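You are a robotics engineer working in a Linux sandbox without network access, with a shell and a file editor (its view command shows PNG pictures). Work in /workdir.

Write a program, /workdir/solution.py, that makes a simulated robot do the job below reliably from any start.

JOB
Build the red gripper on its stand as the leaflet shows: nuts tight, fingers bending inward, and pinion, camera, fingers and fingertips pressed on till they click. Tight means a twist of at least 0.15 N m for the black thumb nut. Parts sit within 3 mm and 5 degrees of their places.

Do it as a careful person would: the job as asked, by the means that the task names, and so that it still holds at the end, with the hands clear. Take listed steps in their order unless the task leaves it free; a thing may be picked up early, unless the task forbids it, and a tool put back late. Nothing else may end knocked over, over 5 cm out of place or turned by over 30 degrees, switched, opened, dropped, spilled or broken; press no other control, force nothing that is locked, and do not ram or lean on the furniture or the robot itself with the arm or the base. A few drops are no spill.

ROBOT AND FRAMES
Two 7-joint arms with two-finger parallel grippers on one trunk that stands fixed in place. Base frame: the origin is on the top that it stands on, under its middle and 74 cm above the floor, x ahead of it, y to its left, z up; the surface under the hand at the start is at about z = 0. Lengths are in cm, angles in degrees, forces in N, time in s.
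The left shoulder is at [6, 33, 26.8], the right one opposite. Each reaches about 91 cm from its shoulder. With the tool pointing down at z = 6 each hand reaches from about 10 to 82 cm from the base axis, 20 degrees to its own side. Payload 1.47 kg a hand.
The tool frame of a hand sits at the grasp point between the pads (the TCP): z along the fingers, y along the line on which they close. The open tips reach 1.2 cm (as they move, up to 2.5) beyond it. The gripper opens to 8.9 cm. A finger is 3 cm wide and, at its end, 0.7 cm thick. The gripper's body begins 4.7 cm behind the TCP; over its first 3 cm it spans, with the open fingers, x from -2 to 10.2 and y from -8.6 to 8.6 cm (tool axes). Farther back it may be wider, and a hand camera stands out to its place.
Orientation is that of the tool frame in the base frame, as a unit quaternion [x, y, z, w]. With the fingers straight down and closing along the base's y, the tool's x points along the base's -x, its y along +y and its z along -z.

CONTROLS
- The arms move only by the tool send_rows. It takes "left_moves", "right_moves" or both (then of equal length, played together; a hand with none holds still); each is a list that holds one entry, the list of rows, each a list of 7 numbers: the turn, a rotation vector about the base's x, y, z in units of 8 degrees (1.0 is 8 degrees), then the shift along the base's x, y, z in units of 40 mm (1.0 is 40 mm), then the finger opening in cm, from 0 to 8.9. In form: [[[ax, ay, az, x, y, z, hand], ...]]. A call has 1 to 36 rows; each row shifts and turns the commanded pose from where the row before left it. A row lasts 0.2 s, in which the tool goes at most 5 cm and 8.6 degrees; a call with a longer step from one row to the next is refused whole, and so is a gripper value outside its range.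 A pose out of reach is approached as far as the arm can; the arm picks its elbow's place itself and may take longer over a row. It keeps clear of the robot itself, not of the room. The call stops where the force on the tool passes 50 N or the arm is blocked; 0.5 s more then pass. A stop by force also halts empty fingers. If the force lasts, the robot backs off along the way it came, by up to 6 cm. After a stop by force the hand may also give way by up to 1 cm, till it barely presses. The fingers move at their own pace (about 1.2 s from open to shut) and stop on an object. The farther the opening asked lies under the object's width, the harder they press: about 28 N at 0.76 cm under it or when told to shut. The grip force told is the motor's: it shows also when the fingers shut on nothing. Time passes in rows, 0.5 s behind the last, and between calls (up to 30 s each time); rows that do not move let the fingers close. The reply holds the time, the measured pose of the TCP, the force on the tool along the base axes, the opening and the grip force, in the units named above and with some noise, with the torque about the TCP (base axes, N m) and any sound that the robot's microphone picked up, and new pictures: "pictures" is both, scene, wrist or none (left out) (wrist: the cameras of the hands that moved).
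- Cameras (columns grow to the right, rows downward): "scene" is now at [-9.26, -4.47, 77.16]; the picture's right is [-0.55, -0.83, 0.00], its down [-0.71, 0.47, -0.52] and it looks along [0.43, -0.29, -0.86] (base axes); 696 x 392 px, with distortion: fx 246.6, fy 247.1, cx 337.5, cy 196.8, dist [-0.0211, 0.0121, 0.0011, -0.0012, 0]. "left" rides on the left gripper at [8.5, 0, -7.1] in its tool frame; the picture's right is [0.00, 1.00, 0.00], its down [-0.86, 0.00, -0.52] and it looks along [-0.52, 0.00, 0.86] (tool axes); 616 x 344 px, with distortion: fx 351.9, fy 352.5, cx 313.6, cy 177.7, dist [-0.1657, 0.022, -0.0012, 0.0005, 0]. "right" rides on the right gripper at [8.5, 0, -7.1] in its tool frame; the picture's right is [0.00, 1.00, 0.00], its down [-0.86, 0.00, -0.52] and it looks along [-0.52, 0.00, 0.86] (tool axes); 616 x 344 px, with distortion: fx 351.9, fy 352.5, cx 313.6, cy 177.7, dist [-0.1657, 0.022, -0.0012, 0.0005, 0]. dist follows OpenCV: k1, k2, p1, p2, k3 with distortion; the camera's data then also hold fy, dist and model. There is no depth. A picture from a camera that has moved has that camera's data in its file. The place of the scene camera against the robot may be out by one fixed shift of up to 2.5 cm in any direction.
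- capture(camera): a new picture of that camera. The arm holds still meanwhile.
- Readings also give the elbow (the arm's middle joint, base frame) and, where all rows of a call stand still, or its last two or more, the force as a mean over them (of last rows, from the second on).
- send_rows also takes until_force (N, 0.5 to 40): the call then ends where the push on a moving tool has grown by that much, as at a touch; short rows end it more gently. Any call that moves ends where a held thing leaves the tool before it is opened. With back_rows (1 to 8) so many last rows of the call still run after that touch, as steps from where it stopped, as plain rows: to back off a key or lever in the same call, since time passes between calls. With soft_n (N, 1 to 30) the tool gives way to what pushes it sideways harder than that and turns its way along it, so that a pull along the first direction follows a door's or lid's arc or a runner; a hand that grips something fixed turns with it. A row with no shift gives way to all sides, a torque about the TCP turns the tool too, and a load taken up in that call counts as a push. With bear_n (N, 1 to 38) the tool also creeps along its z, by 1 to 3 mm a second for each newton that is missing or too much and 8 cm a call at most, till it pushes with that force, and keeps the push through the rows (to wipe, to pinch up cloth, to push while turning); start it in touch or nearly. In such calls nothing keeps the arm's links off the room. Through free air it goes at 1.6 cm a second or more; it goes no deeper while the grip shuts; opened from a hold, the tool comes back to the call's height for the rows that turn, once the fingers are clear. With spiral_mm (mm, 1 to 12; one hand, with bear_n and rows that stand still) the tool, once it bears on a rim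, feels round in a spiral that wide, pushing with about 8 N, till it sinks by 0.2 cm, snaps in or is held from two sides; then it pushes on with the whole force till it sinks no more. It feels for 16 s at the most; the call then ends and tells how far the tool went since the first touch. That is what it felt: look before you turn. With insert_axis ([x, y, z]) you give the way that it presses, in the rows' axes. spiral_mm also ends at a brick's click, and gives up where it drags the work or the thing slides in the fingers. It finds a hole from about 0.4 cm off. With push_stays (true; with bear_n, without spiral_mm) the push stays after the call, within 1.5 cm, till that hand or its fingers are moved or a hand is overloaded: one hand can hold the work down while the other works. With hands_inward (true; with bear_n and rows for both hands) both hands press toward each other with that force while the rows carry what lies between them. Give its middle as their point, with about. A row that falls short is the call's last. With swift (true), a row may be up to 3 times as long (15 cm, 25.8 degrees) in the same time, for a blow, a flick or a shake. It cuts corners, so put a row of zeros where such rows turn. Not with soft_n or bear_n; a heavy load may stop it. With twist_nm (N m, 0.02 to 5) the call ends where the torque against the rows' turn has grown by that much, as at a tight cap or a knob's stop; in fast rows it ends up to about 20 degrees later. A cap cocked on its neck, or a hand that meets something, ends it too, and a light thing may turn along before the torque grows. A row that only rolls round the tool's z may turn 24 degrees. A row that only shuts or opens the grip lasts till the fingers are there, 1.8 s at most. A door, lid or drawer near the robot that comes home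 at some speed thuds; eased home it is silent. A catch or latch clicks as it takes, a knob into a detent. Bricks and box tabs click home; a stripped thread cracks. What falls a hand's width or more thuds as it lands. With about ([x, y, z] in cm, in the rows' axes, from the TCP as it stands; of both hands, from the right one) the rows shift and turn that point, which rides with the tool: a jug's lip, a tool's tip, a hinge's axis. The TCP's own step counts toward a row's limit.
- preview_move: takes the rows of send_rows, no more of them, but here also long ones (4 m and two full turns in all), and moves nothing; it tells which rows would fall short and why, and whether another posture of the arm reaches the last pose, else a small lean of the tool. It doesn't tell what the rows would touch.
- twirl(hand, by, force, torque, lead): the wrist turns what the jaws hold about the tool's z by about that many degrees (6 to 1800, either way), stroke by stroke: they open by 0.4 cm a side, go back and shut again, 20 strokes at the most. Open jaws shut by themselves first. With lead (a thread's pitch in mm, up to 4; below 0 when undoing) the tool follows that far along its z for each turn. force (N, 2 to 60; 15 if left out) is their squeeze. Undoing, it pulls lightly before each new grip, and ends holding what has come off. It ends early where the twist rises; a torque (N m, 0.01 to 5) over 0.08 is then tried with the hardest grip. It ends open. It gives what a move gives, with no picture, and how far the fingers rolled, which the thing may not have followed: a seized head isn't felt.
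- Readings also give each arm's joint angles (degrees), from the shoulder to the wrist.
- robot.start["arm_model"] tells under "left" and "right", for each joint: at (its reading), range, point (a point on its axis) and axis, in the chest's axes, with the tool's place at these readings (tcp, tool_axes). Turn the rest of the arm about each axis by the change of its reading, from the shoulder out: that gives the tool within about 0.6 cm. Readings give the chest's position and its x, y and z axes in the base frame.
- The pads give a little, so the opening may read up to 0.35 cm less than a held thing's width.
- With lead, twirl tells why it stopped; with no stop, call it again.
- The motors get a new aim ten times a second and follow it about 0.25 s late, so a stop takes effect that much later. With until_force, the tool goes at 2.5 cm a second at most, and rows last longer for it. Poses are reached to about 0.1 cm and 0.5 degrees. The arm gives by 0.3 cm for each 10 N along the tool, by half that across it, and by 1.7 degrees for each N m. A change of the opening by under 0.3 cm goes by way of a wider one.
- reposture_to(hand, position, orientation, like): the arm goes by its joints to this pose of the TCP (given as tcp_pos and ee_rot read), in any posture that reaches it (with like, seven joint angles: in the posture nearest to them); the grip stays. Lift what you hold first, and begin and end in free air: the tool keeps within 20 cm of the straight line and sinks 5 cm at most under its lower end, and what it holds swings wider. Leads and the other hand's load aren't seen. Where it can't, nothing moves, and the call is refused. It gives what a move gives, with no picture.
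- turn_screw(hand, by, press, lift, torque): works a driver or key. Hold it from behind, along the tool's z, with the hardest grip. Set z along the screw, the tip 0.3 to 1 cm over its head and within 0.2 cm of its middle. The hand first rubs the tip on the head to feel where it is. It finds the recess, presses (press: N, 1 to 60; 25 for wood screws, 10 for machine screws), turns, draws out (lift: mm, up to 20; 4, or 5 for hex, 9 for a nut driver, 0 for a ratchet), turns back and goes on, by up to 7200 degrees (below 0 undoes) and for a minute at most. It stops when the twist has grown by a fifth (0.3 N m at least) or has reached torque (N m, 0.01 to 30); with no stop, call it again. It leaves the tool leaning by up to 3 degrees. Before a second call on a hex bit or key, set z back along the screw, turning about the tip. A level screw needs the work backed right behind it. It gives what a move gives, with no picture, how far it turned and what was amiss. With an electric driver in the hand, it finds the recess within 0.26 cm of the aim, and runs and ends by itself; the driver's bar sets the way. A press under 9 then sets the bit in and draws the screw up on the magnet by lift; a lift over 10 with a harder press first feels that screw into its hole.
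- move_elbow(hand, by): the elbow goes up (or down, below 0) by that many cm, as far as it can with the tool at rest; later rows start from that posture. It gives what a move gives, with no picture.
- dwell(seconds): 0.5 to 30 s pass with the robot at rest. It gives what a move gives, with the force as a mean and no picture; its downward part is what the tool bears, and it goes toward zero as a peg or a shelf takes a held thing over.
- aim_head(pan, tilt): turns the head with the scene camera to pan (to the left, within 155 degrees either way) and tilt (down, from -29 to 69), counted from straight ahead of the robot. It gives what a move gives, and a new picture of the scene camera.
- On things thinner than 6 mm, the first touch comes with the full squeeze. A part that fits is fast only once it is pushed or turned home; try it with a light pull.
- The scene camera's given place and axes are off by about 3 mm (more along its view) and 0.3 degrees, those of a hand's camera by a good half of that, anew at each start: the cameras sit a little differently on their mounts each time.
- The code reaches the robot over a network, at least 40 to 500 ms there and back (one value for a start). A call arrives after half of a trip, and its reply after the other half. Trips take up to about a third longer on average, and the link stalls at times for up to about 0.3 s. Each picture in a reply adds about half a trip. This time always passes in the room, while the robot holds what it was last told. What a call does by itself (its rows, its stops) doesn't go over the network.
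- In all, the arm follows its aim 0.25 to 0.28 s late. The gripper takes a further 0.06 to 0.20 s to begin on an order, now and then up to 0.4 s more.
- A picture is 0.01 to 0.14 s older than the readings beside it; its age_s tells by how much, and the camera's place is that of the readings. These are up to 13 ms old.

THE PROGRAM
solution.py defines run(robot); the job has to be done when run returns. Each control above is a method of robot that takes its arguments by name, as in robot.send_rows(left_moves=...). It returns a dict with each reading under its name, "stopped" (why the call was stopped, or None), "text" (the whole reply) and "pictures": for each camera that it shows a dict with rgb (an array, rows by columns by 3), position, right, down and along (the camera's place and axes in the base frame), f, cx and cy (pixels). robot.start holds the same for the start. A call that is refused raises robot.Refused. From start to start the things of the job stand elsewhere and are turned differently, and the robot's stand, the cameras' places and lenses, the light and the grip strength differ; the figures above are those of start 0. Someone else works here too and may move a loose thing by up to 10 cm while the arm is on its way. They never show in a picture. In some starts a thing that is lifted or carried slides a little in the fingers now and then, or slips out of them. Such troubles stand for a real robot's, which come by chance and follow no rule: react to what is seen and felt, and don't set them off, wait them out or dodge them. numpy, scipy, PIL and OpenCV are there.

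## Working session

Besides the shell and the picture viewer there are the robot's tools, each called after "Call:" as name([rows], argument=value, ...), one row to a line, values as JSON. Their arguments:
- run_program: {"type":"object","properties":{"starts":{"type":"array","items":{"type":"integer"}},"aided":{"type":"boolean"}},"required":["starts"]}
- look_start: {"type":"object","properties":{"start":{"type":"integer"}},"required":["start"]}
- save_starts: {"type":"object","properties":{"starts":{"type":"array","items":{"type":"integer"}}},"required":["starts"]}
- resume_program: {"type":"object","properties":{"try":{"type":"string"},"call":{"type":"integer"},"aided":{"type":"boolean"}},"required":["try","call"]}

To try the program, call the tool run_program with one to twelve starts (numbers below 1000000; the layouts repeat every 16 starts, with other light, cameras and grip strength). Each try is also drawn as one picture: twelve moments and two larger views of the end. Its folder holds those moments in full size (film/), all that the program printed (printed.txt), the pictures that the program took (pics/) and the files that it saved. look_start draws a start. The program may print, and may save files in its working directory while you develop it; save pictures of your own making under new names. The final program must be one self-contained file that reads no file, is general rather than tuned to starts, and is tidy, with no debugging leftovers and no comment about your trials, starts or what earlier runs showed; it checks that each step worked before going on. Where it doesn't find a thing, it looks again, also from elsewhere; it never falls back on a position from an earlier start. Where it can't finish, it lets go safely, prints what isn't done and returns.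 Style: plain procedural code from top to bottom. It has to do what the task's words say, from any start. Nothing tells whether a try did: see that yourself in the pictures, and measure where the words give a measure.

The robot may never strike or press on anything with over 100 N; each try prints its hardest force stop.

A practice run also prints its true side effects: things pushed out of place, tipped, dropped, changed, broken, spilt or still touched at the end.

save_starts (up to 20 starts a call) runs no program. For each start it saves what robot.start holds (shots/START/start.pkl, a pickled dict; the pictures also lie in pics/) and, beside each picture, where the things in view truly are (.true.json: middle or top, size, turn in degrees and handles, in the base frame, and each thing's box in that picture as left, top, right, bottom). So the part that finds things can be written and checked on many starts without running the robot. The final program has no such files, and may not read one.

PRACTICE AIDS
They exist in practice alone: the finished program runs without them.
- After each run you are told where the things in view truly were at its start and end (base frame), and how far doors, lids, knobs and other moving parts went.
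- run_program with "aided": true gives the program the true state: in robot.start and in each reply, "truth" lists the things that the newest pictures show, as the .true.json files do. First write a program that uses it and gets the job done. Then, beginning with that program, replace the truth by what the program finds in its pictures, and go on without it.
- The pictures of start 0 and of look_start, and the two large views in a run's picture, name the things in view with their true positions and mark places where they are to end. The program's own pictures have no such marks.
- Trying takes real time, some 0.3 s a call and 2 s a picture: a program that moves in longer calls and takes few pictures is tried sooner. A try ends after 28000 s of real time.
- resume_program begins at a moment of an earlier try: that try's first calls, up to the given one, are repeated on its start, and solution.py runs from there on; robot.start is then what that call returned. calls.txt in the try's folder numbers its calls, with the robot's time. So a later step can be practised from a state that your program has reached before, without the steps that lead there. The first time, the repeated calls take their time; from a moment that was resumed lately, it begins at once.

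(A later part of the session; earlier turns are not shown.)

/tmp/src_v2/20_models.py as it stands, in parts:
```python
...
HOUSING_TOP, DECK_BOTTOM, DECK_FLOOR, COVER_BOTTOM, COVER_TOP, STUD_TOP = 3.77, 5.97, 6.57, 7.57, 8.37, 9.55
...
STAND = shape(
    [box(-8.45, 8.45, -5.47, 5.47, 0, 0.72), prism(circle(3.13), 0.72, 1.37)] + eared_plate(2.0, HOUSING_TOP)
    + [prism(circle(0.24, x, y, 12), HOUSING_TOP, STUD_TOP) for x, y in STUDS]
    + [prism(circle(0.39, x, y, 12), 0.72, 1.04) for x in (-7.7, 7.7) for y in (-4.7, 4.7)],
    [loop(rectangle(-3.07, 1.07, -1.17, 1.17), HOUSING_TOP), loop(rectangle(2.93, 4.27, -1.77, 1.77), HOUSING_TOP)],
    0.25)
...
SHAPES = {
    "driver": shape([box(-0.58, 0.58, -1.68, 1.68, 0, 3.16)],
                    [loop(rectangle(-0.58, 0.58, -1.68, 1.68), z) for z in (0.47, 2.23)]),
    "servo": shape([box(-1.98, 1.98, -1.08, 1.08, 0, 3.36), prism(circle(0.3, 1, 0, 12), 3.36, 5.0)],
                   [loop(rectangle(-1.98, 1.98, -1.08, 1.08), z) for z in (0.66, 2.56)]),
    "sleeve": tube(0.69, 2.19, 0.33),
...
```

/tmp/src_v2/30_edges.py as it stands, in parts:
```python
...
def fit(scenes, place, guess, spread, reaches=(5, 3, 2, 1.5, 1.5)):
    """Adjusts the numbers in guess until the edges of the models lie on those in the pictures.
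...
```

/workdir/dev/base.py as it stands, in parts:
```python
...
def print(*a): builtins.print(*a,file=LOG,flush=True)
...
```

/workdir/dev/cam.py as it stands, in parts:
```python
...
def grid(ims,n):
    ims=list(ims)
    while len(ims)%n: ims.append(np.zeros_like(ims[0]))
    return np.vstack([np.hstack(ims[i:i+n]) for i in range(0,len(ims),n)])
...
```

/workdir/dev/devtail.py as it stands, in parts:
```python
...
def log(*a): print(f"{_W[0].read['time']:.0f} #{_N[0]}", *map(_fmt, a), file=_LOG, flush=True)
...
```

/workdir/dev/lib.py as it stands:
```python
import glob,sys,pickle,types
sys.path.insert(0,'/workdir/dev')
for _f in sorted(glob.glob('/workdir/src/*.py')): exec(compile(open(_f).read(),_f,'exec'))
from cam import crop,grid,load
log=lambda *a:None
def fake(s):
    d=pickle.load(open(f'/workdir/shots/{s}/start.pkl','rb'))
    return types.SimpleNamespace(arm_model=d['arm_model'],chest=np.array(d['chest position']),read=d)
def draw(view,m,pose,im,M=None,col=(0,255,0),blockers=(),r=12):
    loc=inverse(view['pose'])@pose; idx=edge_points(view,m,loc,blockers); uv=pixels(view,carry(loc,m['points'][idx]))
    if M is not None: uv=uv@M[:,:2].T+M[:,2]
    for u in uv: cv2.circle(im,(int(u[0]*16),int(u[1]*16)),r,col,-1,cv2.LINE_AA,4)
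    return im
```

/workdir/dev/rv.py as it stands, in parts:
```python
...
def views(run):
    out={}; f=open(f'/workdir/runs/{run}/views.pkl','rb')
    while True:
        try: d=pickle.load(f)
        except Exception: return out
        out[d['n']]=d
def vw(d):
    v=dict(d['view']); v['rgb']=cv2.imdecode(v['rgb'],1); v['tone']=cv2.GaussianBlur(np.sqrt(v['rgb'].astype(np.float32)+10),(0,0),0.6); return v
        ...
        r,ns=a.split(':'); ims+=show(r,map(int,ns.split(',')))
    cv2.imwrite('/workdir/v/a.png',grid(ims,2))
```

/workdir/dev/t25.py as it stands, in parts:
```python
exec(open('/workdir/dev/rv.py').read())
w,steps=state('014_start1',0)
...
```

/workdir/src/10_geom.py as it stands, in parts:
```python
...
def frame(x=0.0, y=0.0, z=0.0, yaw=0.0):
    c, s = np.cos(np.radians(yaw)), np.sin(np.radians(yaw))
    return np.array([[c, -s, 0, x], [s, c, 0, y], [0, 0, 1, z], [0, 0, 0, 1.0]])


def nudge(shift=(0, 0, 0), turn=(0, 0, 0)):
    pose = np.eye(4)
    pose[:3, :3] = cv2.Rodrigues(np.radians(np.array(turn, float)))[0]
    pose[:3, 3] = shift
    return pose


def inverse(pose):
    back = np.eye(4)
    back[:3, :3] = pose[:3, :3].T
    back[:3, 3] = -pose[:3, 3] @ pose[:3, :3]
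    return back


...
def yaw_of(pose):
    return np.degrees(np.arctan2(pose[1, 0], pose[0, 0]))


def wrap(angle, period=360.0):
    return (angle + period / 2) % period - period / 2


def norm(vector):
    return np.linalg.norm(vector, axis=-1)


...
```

View /workdir/runs/016_start7/film.png

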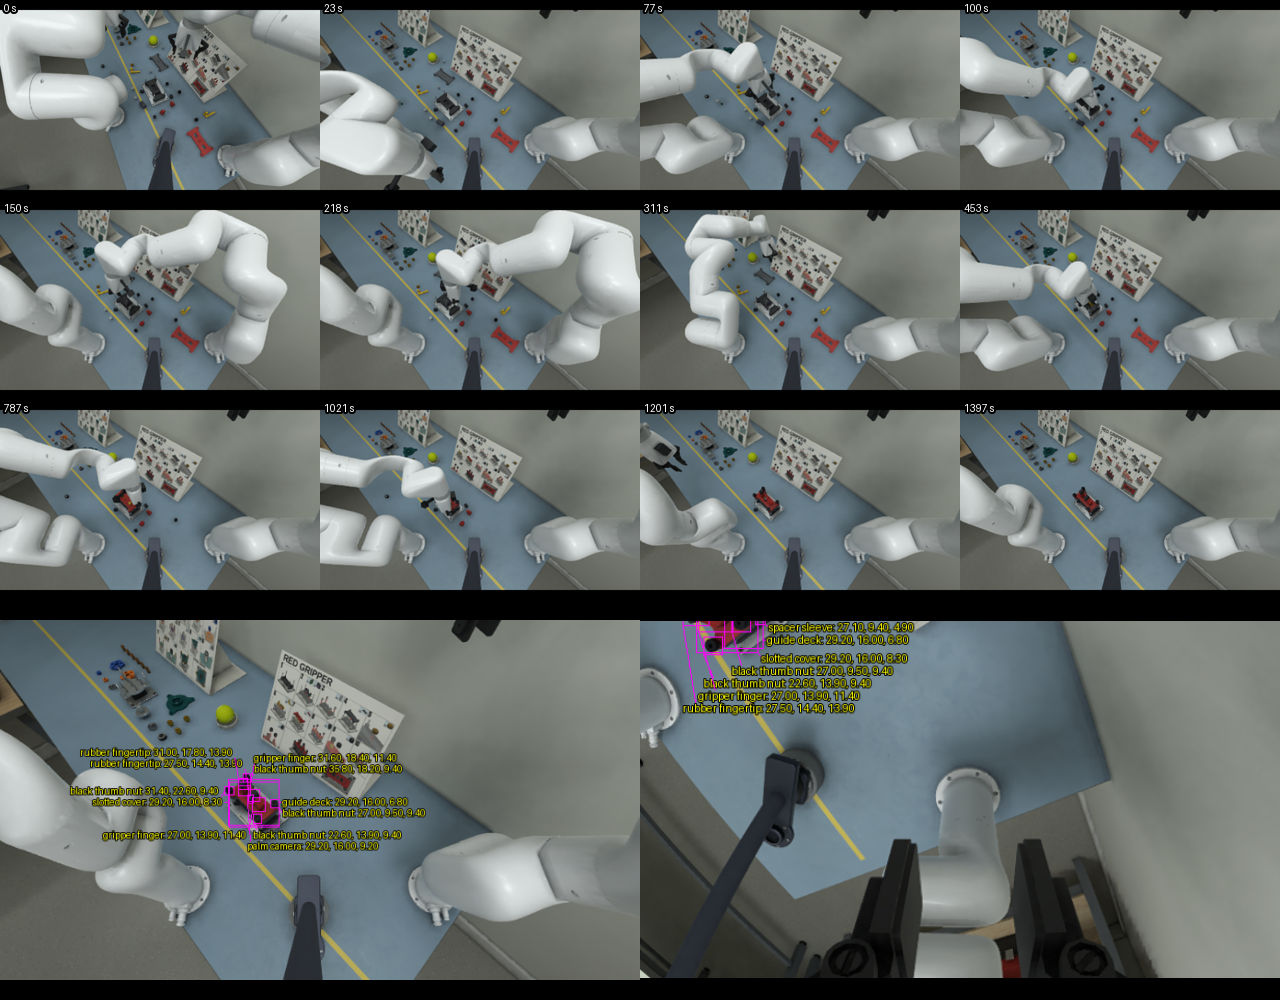

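```bash
cd /workdir; f() { grep -v "stand \|settled\|  off \|  load \|  grip \|^.* STOP send_rows stopped in row 2" | sed -E 's/\((left|right) joints allow[^]]*\]//; s/stopped in row 2.*//; s/\{.stopped.: None[^}]*\}//' | cut -c1-190; }; echo == 1; awk '/STEP 8/,0' runs/016_start1/log.txt | f | head -42; echo == 12;  awk '/STEP 8/,0' runs/016_start12/log.txt | f | head -50; grep -h "twirl" runs/016*/log.txt | grep -v "'stopped': None" | cut -c1-400
```

```text
== 1
490 #255 === STEP 8 slider cpu 57.218
490 #255 fetch slider left [23.877 27.783] 0.000 1.280 (1 180 -15 0 0) [ 12 -21   0 172   6  43  11] True 10.504 2.821
495 #258   seen (([23.946 27.759] 0.866 0.790 0.000))
500 #259   down False [-0.116 -0.065  0.043]
504 #262 bring [29.175 15.573 16.317] [  41  -33    0  172  -19   31 -123] 2.350 1.194
509 #265   built deck [ 0.017 -0.001  0.     0.113] 0.732
514 #270   sink 4 [-0.001 -0.016  1.003] (0.200 0.300 -0.400) True 
516 #271   spiral [ 0.109 -0.106 -0.017]  the left tool went since the first touch: [0.04, -0.02, -0.96] 
519 #274   built slider [0.105 0.031 0.    0.366] 0.657
519 #274   built slider [0.    0.    0.056 0.   ] 0.201
519 #274 === STEP 9 slider cpu 61.033
519 #274 fetch slider left [ 26.733 -24.049] 0.000 1.268 (0 0 0 0 0) [ 70  40   0  93   0  47 -41] True 7.856 1.876
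524 #277   seen (([ 27.311 -23.86 ] 0.907 0.754 0.000))
528 #278   down False [-0.021 -0.08  -0.111]
532 #281 bring [29.412  8.543 15.869] [ 46 -13   0 153   0  40 -43] 2.259 0.463
535 #283   built deck [-0.005 -0.106  0.    -0.17 ] 0.746
541 #288   sink 4 [ 0.109 -0.012  0.926] (-0.800 0.200 1.900) True 
551 #289   spiral [-0.361 -0.042 -0.014]  the left tool went since the first touch: [-0.44, -0.03, 0.0] 
554 #292   built slider [-0.067  0.005 -0.    -0.745] 0.427
554 #292   built slider [-0.    -0.    -0.113 -0.   ] 0.350
554 #292 === STEP 10 cover cpu 62.458
554 #292 fetch cover left [31.993 -3.538] 0.000 1.277 (0 0 0 0 0) [  55   17    0  133    0   29 -126] True 6.284 0.891
558 #295   seen (([32.217 -3.665] 0.885 0.860 0.000))
563 #296   down False [-0.047 -0.135 -0.062]
567 #299 bring [29.398 12.113 14.678] [ 42 -18   0 158   0  40 -49] 2.025 0.700
573 #305   sink 4 [ 0.016 -0.113  2.159] (0.000 -0.100 -1.100) True 
588 #306   spiral [-0.134 -0.143  1.559]  the left tool went since the first touch: [-0.32, 0.05, -0.56] 
590 #308 SLID
591 #310 SLID
594 #311   sink 4 [ 0.024 -0.053  1.836] (-0.300 -1.600 0.500) True 
606 #312   spiral [0.094 0.177 1.326]  the left tool went since the first touch: [-0.01, 0.24, -0.46] 
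608 #314 SLID
609 #316 SLID
613 #319   sink 4 [ 0.091 -0.102  1.697] (0.100 0.900 0.400) True 
626 #320   spiral [0.071 0.098 1.237]  the left tool went since the first touch: [-0.07, 0.21, -0.4] 
627 #321 set down cover [42. -4.  0.] 0.000 [ 46  27   0 118   0  35  45] -3.799 -18.794
638 #326 fetch cover left [42. -4.] 0.000 1.300 (0 0 0 0 0) [ 46  27   0 118   0  35  46] True 4.564 4.000
641 #329   seen (([41.948 -3.897] 0.897 0.860 0.000))
645 #330   down False [-0.008 -0.083  0.028]
649 #333 bring [29.327 12.01  14.736] [ 42 -18   0 158   0  40 -48] 1.983 0.727
656 #339   sink 4 [0.066 0.007 2.118] (-0.100 -0.600 1.000) True 
674 #340   spiral [0.056 0.097 1.448]  the left tool went since the first touch: [-0.09, 0.1, -0.62] 
== 12
672 #316 === STEP 8 slider cpu 44.319
672 #316 fetch slider left [31.765 35.87 ] 0.000 1.275 (0 180 0 0 0) [ -6 -15   0 171   0  24 131] True 4.964 4.000
677 #320   seen (([31.77  35.876] 0.901 0.773 0.000))
682 #321   down False [ 0.22  -0.066  0.019]
687 #324 bring [29.228 15.583 15.893] [ 37 -24   0 162   0  41 -54] 2.223 0.789
692 #327   built deck [ 0.008  0.121  0.    -0.576] 0.549
698 #332   sink 4 [ 0.003 -0.089  1.455] (-0.700 0.600 1.600) True 
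712 #333   spiral [0.153 0.321 0.065]  the left tool went since the first touch: [0.14, 0.37, -1.37] 
716 #336   built slider [-0.028 -0.08  -0.     0.238] 0.488
716 #336   built slider [ 0.    -0.     0.067 -0.   ] 0.217
716 #336 === STEP 9 slider cpu 45.682
716 #336 fetch slider left [ 12.33  -21.067] 0.000 1.249 (1 180 -15 0 0) [ 79  30   0 110  23  42  73] True 12.242 2.401
722 #339   seen (([ 12.215 -20.972] 0.849 0.788 0.000))
727 #340   down False [ 0.09   0.002 -0.107]
731 #343 bring [29.507  8.54  16.146] [ 41  -5   0 143  12  54  32] 1.465 0.980
733 #345   built deck [-0.075 -0.005  0.     0.037] 0.287
738 #349   sink 4 [ 0.094 -0.072  1.074] (-1.400 0.800 0.900) True 
755 #350   spiral [0.184 0.198 1.004]  the left tool went since the first touch: [0.0, 0.3, -0.06])
757 #352   built deck [-0.003  0.119 -0.     0.014] 0.237
761 #356   sink 4 [ 0.028 -0.036  1.527] (-0.500 -0.300 1.800) True 
778 #357   spiral [-0.012  0.294  1.477]  the left tool went since the first touch: [-0.03, 0.33, -0.02])
780 #359   built deck [ 0.024  0.012 -0.    -0.198] 0.174
781 #361 SLID
783 #362 STOP reposture_to stopped (left hand): the force on the tool passed its limit at 50 N (the readings are from after the stop); the commanded pose is now the measured one
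785 #364 STOP reposture_to stopped (left hand): the force on the tool passed its limit at 58 N (the readings are from after the stop); the commanded pose is now the measured one
788 #366   sink 4 [-0.978  0.802  3.006] (-0.400 0.700 0.400) True 
798 #367   spiral [-0.828  1.852  3.006]  the left tool went since the first touch: [0.15, 1.05, 0.0] stops so far: 4, the hardest at 58 N)
799 #368 set down slider [33.35 35.75  0.  ] 0.000 [ -5  -3   0 155  -2  43  -3] -3.356 -17.842
813 #373 fetch slider left [33.35 35.75] 0.000 1.300 (1 180 0 0 0) [ -6 -12   0 168   0  24  -6] True 5.293 4.000
816 #376   seen (([33.266 35.755] 0.874 0.805 0.000))
820 #377   down False [ 0.064 -0.145 -0.061]
825 #380 set down slider [36.25 37.35  0.  ] 0.000 [ -8  -6   0 162   0  24  82] -3.137 9.253
848 #384 fetch slider left [36.25 37.35] 0.000 1.300 (1 180 0 0 0) [ -8  -6   0 162   0  24  82] False 12.355 3.512
852 #387   seen (([36.137 37.529] 0.845 0.786 0.000))
857 #388   down False [ 0.123 -0.089 -0.041]
861 #391 set down slider [36.25 37.35  0.  ] 0.000 [ -8  -6   0 162   0  24  82] -3.134 9.226
883 #395 fetch slider left [36.25 37.35] 0.000 1.300 (1 180 0 0 0) [ -8  -6   0 162   0  24  82] False 12.362 3.512
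887 #398   seen (([36.082 37.463] 0.839 0.798 0.000))
892 #399   down False [ 0.178 -0.193 -0.011]
896 #402 set down slider [36.25 37.35  0.  ] 0.000 [ -8  -6   0 162   0  24  82] -3.134 9.233
918 #406 fetch slider left [36.25 37.35] 0.000 1.300 (1 180 0 0 0) [ -8  -6   0 162   0  24  82] False 12.370 3.512
922 #409   seen (([36.149 37.444] 0.861 0.794 0.000))
927 #410   down False [ 0.221  0.036 -0.051]
931 #413 set down slider [36.25 37.35  0.  ] 0.000 [ -8  -6   0 162   0  24  82] -3.135 9.236
952 #417 fetch slider left [36.25 37.35] 0.000 1.300 (1 180 0 0 0) [ -8  -6   0 162   0  24  82] False 12.372 3.512
956 #420   seen (([36.234 37.46 ] 0.883 0.798 0.000))
961 #421   down False [ 0.086 -0.02  -0.101]
965 #424 set down slider [36.25 37.35  0.  ] 0.000 [ -8  -6   0 162   0  24  82] -3.137 9.215
986 #428 fetch slider left [36.25 37.35] 0.000 1.300 (1 180 0 0 0) [ -8  -6   0 162   0  24  82] False 12.356 3.512
990 #431   seen (([36.167 37.461] 0.886 0.801 0.000))
1036 #325 STOP twirl the twist at the wrist rose to the torque asked for
1036 #325   twirl [31.39 22.6  11.55] ((fingers rolled: 979.0 strokes: 8 stopped: the twist at the wrist rose to the torque asked for) {'stopped': 'the twist at the wrist rose to the torque asked for', 'fingers rolled': 979.0, 'strokes': 8})
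722 #269 STOP twirl the twist at the wrist rose to the torque asked for
722 #269   twirl [ 32.38 -21.8   11.54] ((fingers rolled: 1030.0 strokes: 8 stopped: the twist at the wrist rose to the torque asked for) {'stopped': 'the twist at the wrist rose to the torque asked for', 'fingers rolled': 1030.0, 'strokes': 8})
981 #376 STOP twirl the grip shut on nothing
981 #376   twirl [26.76 16.5  11.85] ((fingers rolled: 50.0 strokes: 1 stopped: the grip shut on nothing) {'stopped': 'the grip shut on nothing', 'fingers rolled': 50.0, 'strokes': 1})
```

```bash
cd /workdir; cat > dev/rz.py <<'EOF'
# zoom on the stand with overlay of built things and the held part: rz.py run:n,n [half] [over]
exec(open('/workdir/dev/rv.py').read())
ims=[]; half=float(sys.argv[-2]); over=int(sys.argv[-1])
for a in sys.argv[1:-2]:
    r,ns=a.split(':'); V=views(r)
    for n in map(int,ns.split(',')):
        d=V[n]; v=vw(d); st=[p for k,p,b in d['things'] if k=='stand'][0]
        im=np.uint8(255*(v['rgb'][:,:,::-1]/255.)**.7); k=half; im=cv2.resize(im,None,fx=k,fy=k,interpolation=cv2.INTER_CUBIC); M=np.array([[k,0,(k-1)/2],[0,k,(k-1)/2]])
        if over:
            B=[(SHAPES[k_]['planes'],p) for k_,p,b in d['things'] if b]
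            for k_,p,b in d['things']:
                if b: draw(v,SHAPES[k_],p,im,M,(0,255,0),[x for x in B if x[1] is not p],r=8)
            if d['held']: draw(v,SHAPES[d['held']['kind']],v['tool']@d['held']['in_hand'],im,M,(255,0,255),r=8)
        im=im[::-1,::-1].copy(); cv2.putText(im,f'{r} #{n}',(3,14),0,.5,(0,0,255),1); ims.append(im)
cv2.imwrite('/workdir/v/a.png',grid(ims,2))
EOF
grep -n "capture" runs/016_start1/calls.txt | sed -n '1,400p' | awk '{print $1}' | cut -d: -f2 | tr '\n' ' ' | cut -c300-520; python3 dev/rz.py 016_start1:274,283,286,292 1.4 1
```

```text
0 314 316 329 332 336 338 342 344 350 352 364 367 371 373 378 380 385 387 399 402 406 408 414 416 422 424 437 444 447 449 451 453 455 457 459 461 464 466 472 475 477 479 481 483 487 489 492 494 496 498 500 502 504 506 510Traceback (most recent call last):
  File "/workdir/dev/rz.py", line 7, in <module>
    d=V[n]; v=vw(d); st=[p for k,p,b in d['things'] if k=='stand'][0]
      ~^^^
KeyError: 286
```

```bash
cd /workdir; sed -i 's/d=V\[n\]; v=vw(d); st=/n=min(V,key=lambda m:abs(m-n)); d=V[n]; v=vw(d); st=/' dev/rz.py; python3 dev/rz.py 016_start1:274,283,286,292 1.3 1
```

```text
(no output)
```

View /workdir/v/a.png

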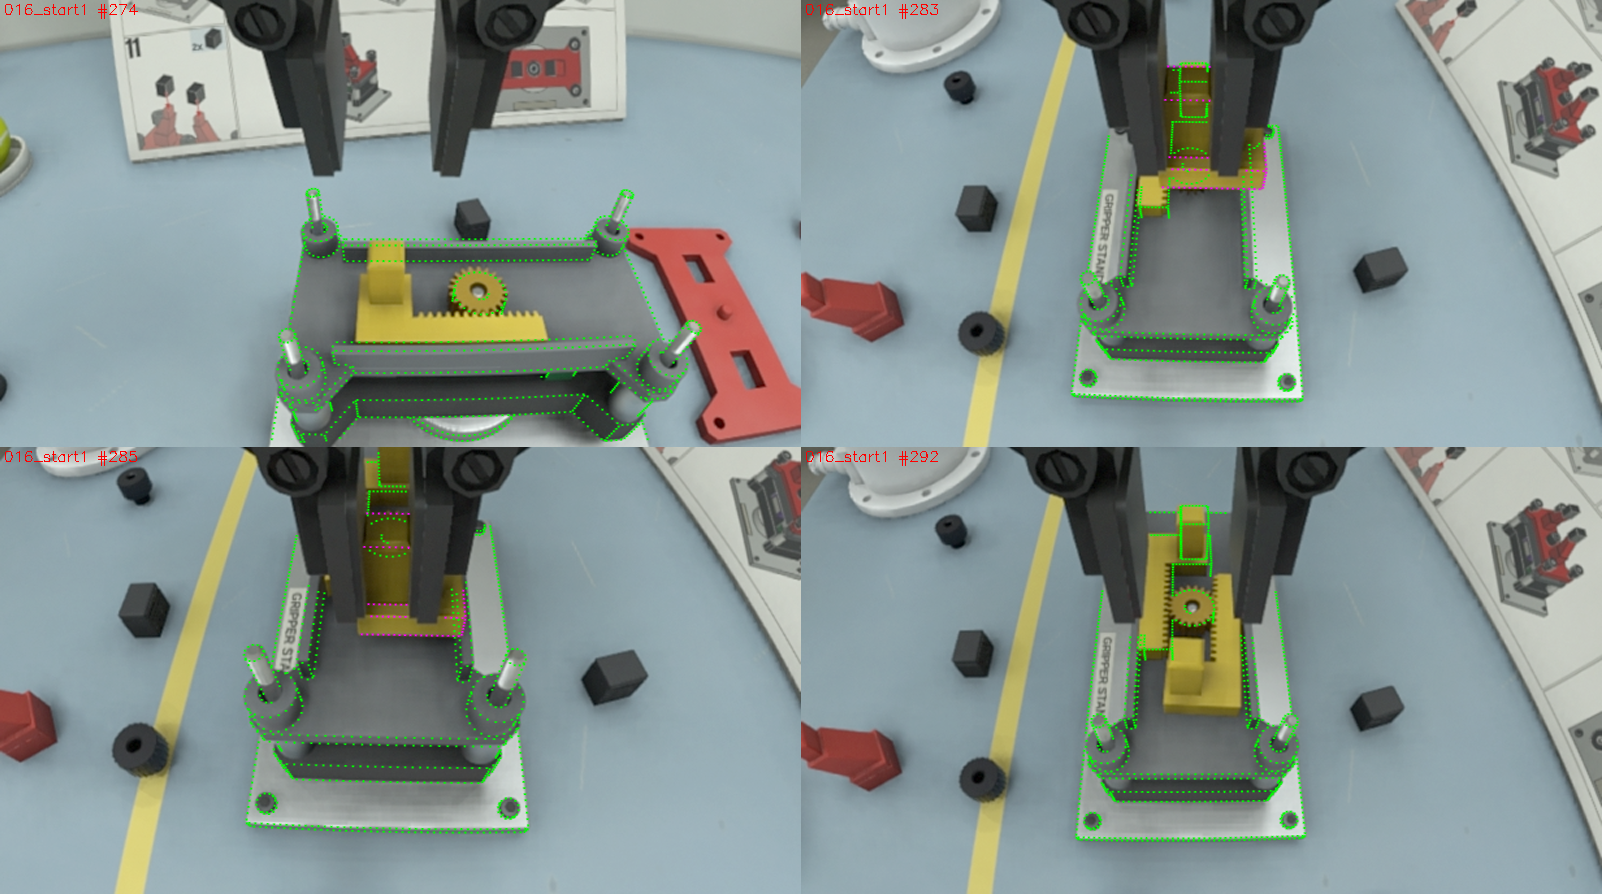

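```bash
cd /workdir; cat > dev/t29.py <<'EOF'
import re,glob,numpy as np
np.set_printoptions(precision=3,suppress=True,linewidth=200)
SH={'left':np.array([6,33.]),'right':np.array([6,-33.])}
vec=lambda s:np.array(list(map(float,s.split())))
R=[]
for f in sorted(glob.glob('runs/016*/log.txt')):
    hand=None
    for l in open(f):
        m=re.search(r'fetch (\w+) (\w+)',l)
        if m: kind,hand=m.groups()
        m=re.search(r'bring \[(.*?)\]',l)
        if m: top=vec(m[1])
        m=re.search(r'settled \[(.*?)\] \[(.*?)\]',l)
        if m: se=vec(m[1]); st=vec(m[2])
        m=re.search(r'sink 4 \[(.*?)\]',l)
        if m:
            e=vec(m[1]); u=top[:2]-SH[hand]; r=np.linalg.norm(u); u/=r; M=np.array([u,[-u[1],u[0]]])
            R.append((kind,hand,r,*(M@se[:2]),*(M@e[:2]),e[2],np.linalg.norm(st)))
A=np.array([r[2:] for r in R])
for name,sel in (('near',A[:,0]<40),('far',A[:,0]>=40)):
    B=A[sel]; print(name,len(B),'settled',B[:,1:3].mean(0),B[:,1:3].std(0),'sunk',B[:,3:5].mean(0),B[:,3:5].std(0),'diff',(B[:,3:5]-B[:,1:3]).std(0),'turn',B[:,6].mean())
for k in dict.fromkeys(r[0] for r in R): print(k,np.array([r[7] for r in R if r[0]==k]).round(2))
EOF
python3 dev/t29.py; cat > dev/t30.py <<'EOF'
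exec(open('/workdir/dev/rv.py').read())
for s in (1,7,12,13):
    V=views(f'016_start{s}'); out=[]
    for n,d in V.items():
        T={k:p for k,p,b in d['things'] if b}
        if 'deck' not in T or 'cover' in T: continue
        v=vw(d)
        if norm(v['tool'][:2,3]-T['stand'][:2,3])>6: continue
        B=[(SHAPES[k]['planes'],p) for k,p,b in d['things'] if b and k!='stand']; H=[(SHAPES[d['held']['kind']]['planes'],v['tool']@d['held']['in_hand'])] if d['held'] else []
        S=T['stand']; S=frame(*S[:2,3],0,yaw_of(S)); back=inverse(v['pose'])
        a,sa=fit([(v,STAND,B+H)],lambda n,k:back@S@nudge(n[:3],n[3:]),np.zeros(6),[.2,.2,.02,.02,.02,.2],(6,4,2,1.5,1.5)); S=S@nudge(a[:3],a[3:])
        B=[(SHAPES[k]['planes'],p) for k,p,b in d['things'] if b and k!='deck']
        b,sb=fit([(v,SHAPES['deck'],B+H)],lambda n,k:back@S@frame(z=DECK_BOTTOM)@frame(*n),np.zeros(4),[.1,.1,.05,.5],(4,3,2,1.5,1.5))
        print(s,n,d['view']['hand'][0],d['held'] and d['held']['kind'],round(v['tool'][2,3],1),round(wrap(yaw_of(v['tool'])-yaw_of(S))),round(sa,2),b,round(sb,2))
        if len(out)>11: break
        out.append(1)
EOF
python3 dev/t30.py
```

```text
near 118 settled [0.003 0.001] [0.137 0.033] sunk [0.02  0.005] [0.139 0.045] diff [0.046 0.04 ] turn 0.2828834199600151
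far 21 settled [ 0.016 -0.002] [0.04  0.023] sunk [0.018 0.001] [0.043 0.032] diff [0.044 0.031] turn 0.22600665435499082
driver [-0.02 -0.    0.   -0.04  0.01 -0.  ]
servo [-0.02  0.01  0.02  1.15  0.23  0.01]
sleeve [ 0.08  0.04  4.47  4.42 -0.07  0.06 -0.    0.04  0.02  4.39 -0.03  0.05  0.04  5.71  0.05  5.76 -0.02  0.04  5.72  0.03  5.77  0.03  0.03  3.02]
deck [0.06 2.28 0.04 0.09 2.29 0.04]
pinion [ 0.79 -0.02 -0.01  0.09  0.04  0.76  0.9   0.9   1.34  1.28  1.08  1.23  1.06  1.04  1.07  0.11  0.8  -0.07 -0.05  0.77  0.08]
slider [ 1.    0.93  0.97  0.02  1.46  1.07  1.53  3.01  0.05  0.98  1.09  1.21  0.35  0.02 -0.01]
cover [ 2.16  1.84  1.7   2.12  1.62  1.46  2.24  2.4   2.32  2.56  2.95  3.55  0.04  0.05 -0.    0.02]
nut [1.06 0.47 0.52 0.52 0.49 1.12 0.52 1.11 0.56 1.06 0.52 0.65 0.5  0.49 0.53 0.55]
camera [ 0.32 -0.01  0.16]
finger [1.17 1.12 1.13 1.27 1.36 1.25 1.22 1.32 1.28 1.25 1.21 1.26 1.13 1.24 1.2  1.28 1.28 1.26 1.47 1.51]
fingertip [0.95 1.84 1.74 1.69 1.81 0.88]
1 209 l pinion 14.8 90 0.64 [ 0.05   0.061  0.051 -0.079] 0.78
1 211 l pinion 10.3 90 0.59 [ 0.061  0.056  0.042 -0.092] 0.68
1 217 l pinion 11.5 90 0.6 [0.06  0.037 0.052 0.102] 0.72
1 219 l pinion 10.3 90 0.59 [0.065 0.037 0.04  0.045] 0.7
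1 224 l pinion 12.6 90 0.61 [ 0.048  0.04   0.04  -0.001] 0.74
1 226 l pinion 10.3 90 0.57 [0.053 0.047 0.052 0.031] 0.69
1 249 l pinion 15.0 90 0.62 [0.059 0.057 0.019 0.087] 0.77
1 251 l pinion 10.4 90 0.6 [0.07  0.056 0.041 0.072] 0.72
1 255 l None 14.9 90 0.61 [0.061 0.056 0.052 0.029] 0.78
1 265 l slider 16.3 -90 0.58 [0.06  0.054 0.018 0.042] 0.74
1 267 l slider 12.0 -89 0.59 [0.065 0.071 0.018 0.019] 0.68
1 274 l None 16.3 -90 0.59 [ 0.055 -0.054  0.018  0.008] 0.75
1 283 l slider 15.9 1 0.67 [ 0.064 -0.046  0.026 -0.049] 0.75
7 199 l pinion 14.9 91 0.57 [ 0.082 -0.004  0.032 -0.016] 0.73
7 201 l pinion 10.4 91 0.54 [ 0.085 -0.005  0.048 -0.006] 0.66
7 207 l None 14.9 91 0.57 [ 0.078 -0.004  0.029  0.031] 0.72
7 216 l slider 15.8 0 0.81 [ 0.07  -0.001  0.037  0.008] 0.8
7 218 l slider 11.5 0 0.81 [ 0.106 -0.001  0.07   0.004] 0.77
7 223 l None 15.7 0 0.79 [ 0.113 -0.01   0.07   0.108] 0.74
7 233 l slider 16.0 180 0.79 [ 0.072  0.007  0.025 -0.035] 0.78
7 235 l slider 11.6 -180 0.83 [0.053 0.011 0.053 0.048] 0.76
7 239 l None 16.0 -180 0.81 [0.025 0.035 0.055 0.025] 0.76
7 248 l cover 14.7 -180 0.66 [ 0.036  0.027  0.001 -0.055] 0.45
7 250 l cover 12.5 -180 0.76 [ 0.03   0.007 -0.002 -0.002] 0.34
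7 256 l None 14.8 180 0.67 [ 0.021 -0.063  0.018 -0.239] 0.2
12 182 l pinion 15.3 89 0.68 [ 0.075  0.031  0.044 -0.021] 0.79
12 184 l pinion 10.8 89 0.67 [ 0.075  0.023  0.02  -0.038] 0.71
12 192 l pinion 12.9 90 0.6 [-0.067  0.037  0.051 -0.269] 0.16
12 194 l pinion 10.8 90 0.58 [-0.038  0.004 -0.031 -0.04 ] 0.17
12 200 l pinion 12.9 90 0.61 [-0.018 -0.011 -0.019 -0.026] 0.17
12 202 l pinion 10.8 90 0.6 [-0.01  -0.026 -0.064  0.267] 0.17
12 223 l pinion 14.9 89 0.59 [-0.034 -0.012  0.018  0.286] 0.2
12 225 l pinion 10.7 89 0.56 [-0.019 -0.007 -0.006  0.126] 0.16
12 233 l pinion 12.5 90 0.56 [ 0.009 -0.025  0.02  -0.151] 0.15
12 235 l pinion 10.5 90 0.55 [-0.032  0.01   0.003  0.04 ] 0.17
12 243 l pinion 12.5 93 0.59 [ 0.008 -0.026  0.007 -0.163] 0.18
12 245 l pinion 10.3 93 0.56 [-0.017 -0.003  0.003 -0.047] 0.14
12 267 l pinion 14.9 89 0.6 [ 0.005  0.     0.037 -0.173] 0.2
13 167 l None 16.5 120 0.51 [-0.101  0.001  0.145  0.311] 0.7
13 169 l None 16.6 30 0.57 [-0.07  -0.061  0.085  0.241] 0.67
13 171 l None 16.5 -90 0.5 [-0.004 -0.06   0.145  0.308] 0.7
13 191 l pinion 15.3 90 0.58 [-0.    -0.057 -0.035  0.252] 0.7
13 193 l pinion 10.8 90 0.53 [-0.004 -0.055 -0.012  0.248] 0.63
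13 197 l None 15.3 90 0.57 [-0.001 -0.058 -0.026  0.279] 0.69
13 210 r slider 15.9 180 0.75 [-0.01  -0.029  0.034  0.254] 0.81
13 212 r slider 11.7 -180 0.74 [ 0.006 -0.028  0.059  0.293] 0.74
13 216 r None 15.9 -180 0.77 [-0.    -0.034  0.046  0.248] 0.79
13 226 r slider 16.6 1 0.7 [-0.017 -0.045  0.03   0.311] 0.79
13 228 r slider 12.3 1 0.71 [-0.024 -0.043  0.043  0.325] 0.72
13 234 r None 16.6 0 0.69 [-0.012 -0.099  0.011  0.058] 0.69
13 244 r cover 14.6 0 0.75 [ 0.031 -0.083  0.016 -0.009] 0.53
```

```bash
cd /workdir; cat > dev/lg.sh <<'EOF'
#!/bin/bash
# lg.sh run from to [max]
awk "/STEP $2 /{p=1} /STEP $3 /{p=0} p" /workdir/runs/$1/log.txt | grep -v "  stand \|settled\|  off \|  load \|  grip \|STOP send_rows stopped in row 2" | sed -E 's/\((left|right) joints allow[^]]*\]//; s/stopped in row 2.*//; s/\{.stopped.*//; s/the (left|right) tool went since the first touch/went/' | cut -c1-170 | head -${4:-60}
EOF
chmod +x dev/lg.sh; dev/lg.sh 016_start1 7 8; dev/lg.sh 016_start12 7 8 22; dev/lg.sh 016_start10 7 10;  dev/lg.sh 016_start2 7 10
```

```text
395 #200 === STEP 7 pinion cpu 54.200
395 #200 fetch pinion left [39.155 16.495] 0.000 1.297 (0 0 0 0 0) [ 26   6   0 150   0  24 -13] True 7.353 1.856
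398 #203   seen (([39.25  16.762] 0.924 0.498 0.250))
403 #204   down False [ 0.01  -0.002 -0.129]
407 #207 bring [29.543 12.073 14.788] [ 42 -16   0 158   0  38  42] 3.757 0.235
409 #209   built servo [ 0.012  0.003 -0.     0.003] 0.422
412 #212   sink 4 [ 0.005 -0.099  0.786] (-0.100 -0.300 1.100) True 
419 #213   spiral [-0.015  0.031 -0.024]  went: [-0.09, 0.1, -0.75] 
420 #214   sink 12 [ 0.045 -0.009 -0.044] (-0.300 0.200 1.700) True 
424 #215   sink 28 [ 0.075 -0.069 -0.014] (-8.600 8.600 24.300) False 
425 #217   built servo [ 0.021 -0.005  0.    -0.004] 0.445
426 #219 SLID
430 #220   sink 4 [ 0.095  0.003 -0.023] (-1.100 -0.100 1.000) True 
432 #221   sink 12 [ 0.065 -0.037 -0.033] (-0.600 0.200 0.900) True 
435 #222   sink 28 [ 0.055 -0.047 -0.043] (-0.600 0.600 1.400) True 
437 #224   built servo [ 0.022  0.016 -0.     0.015] 0.481
437 #224 SLID
443 #228   sink 4 [-0.025  0.023 -0.014] (-0.400 0.200 1.500) True 
444 #229   sink 12 [-0.045 -0.007 -0.014] (0.000 1.900 0.300) True 
448 #230   sink 28 [-0.025 -0.017 -0.014] (-0.300 -0.800 0.900) True 
450 #231 set down pinion [10. 62.  0.] 0.000 [-82  -6   0 165  -1  21   8] -2.062 -13.657
465 #237 fetch pinion left [10. 62.] 0.000 1.300 (0 0 0 0 0) [-82  -6   0 165   0  21   8] True 7.189 4.000
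467 #240   seen (([10.148 62.065] 0.944 0.612 0.250))
473 #242   down False [-0.138 -0.085  0.031]
477 #245 bring [29.529 12.093 14.968] [ 42 -17   0 159   0  38  42] 2.920 0.367
482 #249   built servo [-0.044  0.005 -0.     0.005] 0.437
486 #252   sink 4 [-0.052 -0.031  0.087] (-0.700 -0.200 0.800) True heard: snap
490 #255   built pinion [ 0.04  -0.064  0.     0.   ] 0.501
490 #255   built pinion [-0.    -0.     0.127  0.   ] 0.413
339 #171 === STEP 7 pinion cpu 34.613
339 #171 fetch pinion left [21.498 49.349] 0.000 1.234 (0 0 -15 0 0) [-43 -10   0 165  -8  39 -13] True 13.159 4.000
346 #175   seen (([21.524 49.403] 0.868 0.577 0.250))
351 #176   down False [ 0.166 -0.033  0.016]
355 #179 bring [29.538 12.039 15.245] [ 36  -8   0 148  11  53  28] 2.397 0.451
359 #182   built servo [ 0.034  0.007 -0.     0.007] 0.476
365 #187   sink 4 [0.088 0.091 0.765] (-0.100 0.700 0.600) True 
374 #188   spiral [0.188 0.181 0.135]  went: [0.09, 0.11, -0.59] 
376 #189   sink 12 [0.208 0.171 0.125] (-0.700 0.500 0.300) True 
380 #190   sink 28 [ 0.268  0.151 -0.175] (0.400 0.100 2.400) True 
382 #192   built servo [-0.019 -0.008  0.    -0.008] 0.311
382 #192 SLID
386 #195   sink 4 [ 0.002 -0.004  0.9  ] (0.700 1.100 0.500) True 
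393 #196   spiral [-0.068 -0.044  0.84 ]  went: [-0.1, -0.02, -0.01] 
395 #197   sink 12 [-0.058 -0.044  0.84 ] (-0.700 -0.400 0.900) True 
398 #198   sink 28 [-0.058 -0.034  0.83 ] (-1.800 0.100 2.400) True 
400 #200   built servo [ 0.032 -0.006  0.    -0.005] 0.374
400 #200 SLID
404 #204   sink 4 [ 0.014 -0.064  0.905] (2.300 -1.800 1.600) True 
418 #205   spiral [-0.156  0.006  0.825]  went: [-0.22, 0.03, -0.08] 
420 #206   sink 12 [-0.146 -0.024  0.815] (0.100 -0.700 1.300) True 
423 #207   sink 28 [-0.126 -0.034  0.795] (-1.900 -0.800 3.100) True 
388 #186 === STEP 7 pinion cpu 50.154
388 #186 fetch pinion left [52.843 27.604] 0.000 1.199 (0 0 0 0 0) [  7  20   0 128   0  32 -35] True 7.328 3.177
393 #189   seen (([52.814 27.669] 0.890 0.471 0.250))
398 #190   down False [-0.174 -0.079  0.001]
402 #193 bring [29.325 16.127 14.879] [ 36 -23   0 164   0  39  -8] 3.292 0.327
404 #195   built servo [-0.043 -0.02   0.    -0.02 ] 0.452
409 #198   sink 4 [-0.049 -0.002  0.044] (-0.200 0.800 1.600) True heard: snap
412 #201   built pinion [ 0.011 -0.001 -0.    -0.   ] 0.580
412 #201   built pinion [ 0.     0.    -0.013  0.   ] 0.549
412 #201 === STEP 8 slider cpu 51.518
412 #201 fetch slider left [ 7.5   -5.443] 0.000 1.273 (0 180 -15 0.450 0) [ 82  10   0 139  20  40  44] True 16.053 0.489
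418 #204   seen (([ 7.425 -5.052] 0.921 0.804 0.000))
425 #205   down False [-0.265 -0.189  0.013]
429 #208 bring [31.181 17.883 16.246] [ 39 -24   0 163 -23  42 -79] 2.563 0.579
434 #211   built deck [-0.008  0.015  0.     0.023] 0.748
439 #216   sink 4 [ 0.014 -0.022  0.967] (-1.300 0.200 0.700) True 
457 #217   spiral [ 0.264 -0.192  0.047]  went: [0.2, -0.11, -0.01])
460 #220   built slider [-0.102  0.072  0.    -0.869] 0.686
460 #220   built slider [-0.     0.     0.136 -0.   ] 0.476
460 #220 === STEP 9 slider cpu 53.956
460 #220 fetch slider left [51.049 20.439] 0.000 1.176 (0 180 0 0 0) [ 16  18   0 129   0  33 -92] True 5.360 4.000
465 #223   seen (([51.129 20.467] 0.915 0.781 0.000))
470 #224   down False [-0.199 -0.147 -0.041]
475 #227 bring [27.024 13.821 15.889] [ 42 -25   0 164   0  41  87] 3.048 0.421
479 #229   built deck [ 0.081  0.012  0.    -0.001] 0.824
487 #234   sink 4 [ 0.021 -0.003  0.017] (0.300 -0.800 0.900) True 
490 #237   built slider [-0.017 -0.008  0.    -0.082] 0.786
490 #237   built slider [ 0.    -0.001  0.057 -0.   ] 0.781
353 #179 === STEP 7 pinion cpu 36.500
353 #179 fetch pinion left [32.257 44.384] 0.000 1.280 (0 0 0 0 0) [-23  -7   0 166   0  21 117] True 7.841 4.000
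359 #183   seen (([32.263 44.588] 0.917 0.520 0.250))
366 #185   down False [ 0.077 -0.118 -0.099]
370 #188 bring [29.291 12.18  14.786] [ 42 -17   0 159   0  38  42] 3.651 0.250
374 #191   built servo [ 0.039  0.01  -0.     0.01 ] 0.476
379 #196   sink 4 [-0.012 -0.003  0.796] (-0.700 0.000 0.500) True 
385 #197   spiral [-0.012  0.047 -0.024]  went: [-0.08, 0.03, -0.8] 
387 #198   sink 12 [ 0.028 -0.003 -0.014] (0.400 0.300 1.400) True 
389 #199   sink 28 [ 0.068 -0.063 -0.034] (0.100 -0.400 1.100) True 
391 #201   built servo [-0.024  0.02  -0.     0.019] 0.467
391 #201 SLID
398 #206   sink 4 [ 0.002  0.038 -0.072] (-0.300 0.700 1.600) True 
400 #207   sink 12 [ 0.032 -0.002 -0.042] (0.600 0.800 1.800) True 
403 #208   sink 28 [ 0.032 -0.002 -0.082] (-0.300 0.600 1.200) True 
405 #210   built servo [-0.011  0.008 -0.     0.008] 0.395
405 #210 SLID
406 #212 SLID
412 #215   sink 4 [ 0.032  0.017 -0.047] (0.400 0.800 0.200) True 
414 #216   sink 12 [ 0.032  0.007 -0.047] (-0.200 0.300 1.100) True 
417 #217   sink 28 [ 0.032 -0.003 -0.047] (-0.100 -0.100 1.200) True 
419 #218 set down pinion [42.  8.  0.] 0.000 [ 35  16   0 136   0  29  94] -2.530 -15.556
431 #223 fetch pinion left [42.  8.] 0.000 1.300 (0 0 0 0 0) [ 35  16   0 136   0  29  95] True 6.730 4.000
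433 #226   seen (([42.015  8.161] 0.700 0.592 0.250))
438 #227   down False [ 0.065 -0.131 -0.079]
442 #230 bring [29.434 12.159 14.838] [ 42 -16   0 159   0  38  42] 3.719 0.240
444 #232   built servo [-0.043  0.014 -0.     0.014] 0.406
449 #237   sink 4 [0.02  0.022 0.772] (0.000 0.500 0.100) True 
460 #238   spiral [-0.17   0.052 -0.008]  went: [-0.26, 0.11, -0.79] heard: snap 
463 #241   built pinion [ 0.044 -0.07   0.     0.   ] 0.414
463 #241   built pinion [ 0.    -0.     0.152 -0.   ] 0.429
463 #241 === STEP 8 slider cpu 39.587
463 #241 fetch slider left [17.593  2.42 ] 0.000 1.237 (1 0 0 0 0) [ 69  -3   0 158   0  24   9] True 6.662 2.359
467 #245   seen (([17.602  2.551] 0.888 0.654 0.000))
472 #246   down False [ 0.008 -0.051 -0.131]
476 #249 bring [29.223 15.672 15.757] [ 37 -23   0 162   0  41  37] 2.200 0.670
480 #252   built deck [ 0.041 -0.074  0.    -0.006] 0.802
485 #257   sink 4 [ 0.013 -0.094  1.087] (0.100 0.900 -0.200) True 
502 #258   spiral [-0.047 -0.274  0.077]  went: [-0.16, -0.15, -0.1])
506 #261   built slider [-0.088 -0.044  0.    -0.26 ] 0.392
506 #261   built slider [-0.     0.     0.119 -0.   ] 0.423
506 #261 === STEP 9 slider cpu 40.935
506 #261 fetch slider left [20.365 36.307] 0.000 1.115 (1 0 0 0 0.700) [  30  -12  -35  164  165  -27 -141] True 14.421 1.185
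514 #265   seen ()
514 #265 fetch slider left [20.365 36.307] 0.000 0.815 (1 0 0 0 0) [  29  -10  -35  164  167  -24 -144] True 13.661 1.185
531 #273   seen (([20.354 36.336] 0.700 0.672 0.000))
536 #274   down False [ 0.036 -0.146 -0.051]
540 #277 bring [29.193  8.51  15.865] [  47  -13    0  154    0   39 -133] 2.488 0.455
542 #279 REFUSED reposture_to it found no way there; nothing moved
542 #279 REFUSED reposture_to it found no way there; nothing moved
542 #279 REFUSED reposture_to it found no way there; nothing moved
542 #279 REFUSED reposture_to it found no way there; nothing moved
542 #279 REFUSED reposture_to it found no way there; nothing moved
542 #278   no way left [  40  -28  -26  159  119  -21 -129] [  47  -21    0  150    0   51 -133] 3
544 #280 REFUSED reposture_to it found no way there; nothing moved
546 #281 REFUSED reposture_to it found no way there; nothing moved
546 #281 REFUSED reposture_to it found no way there; nothing moved
553 #285   built deck [-0.03  -0.01   0.     0.053] 0.781
553 #285 SLID
554 #287 SLID
```

```bash
cd /workdir; python3 dev/rz.py 016_start1:211,217 016_start12:184,192 1.3 1
```

```text
(no output)
```

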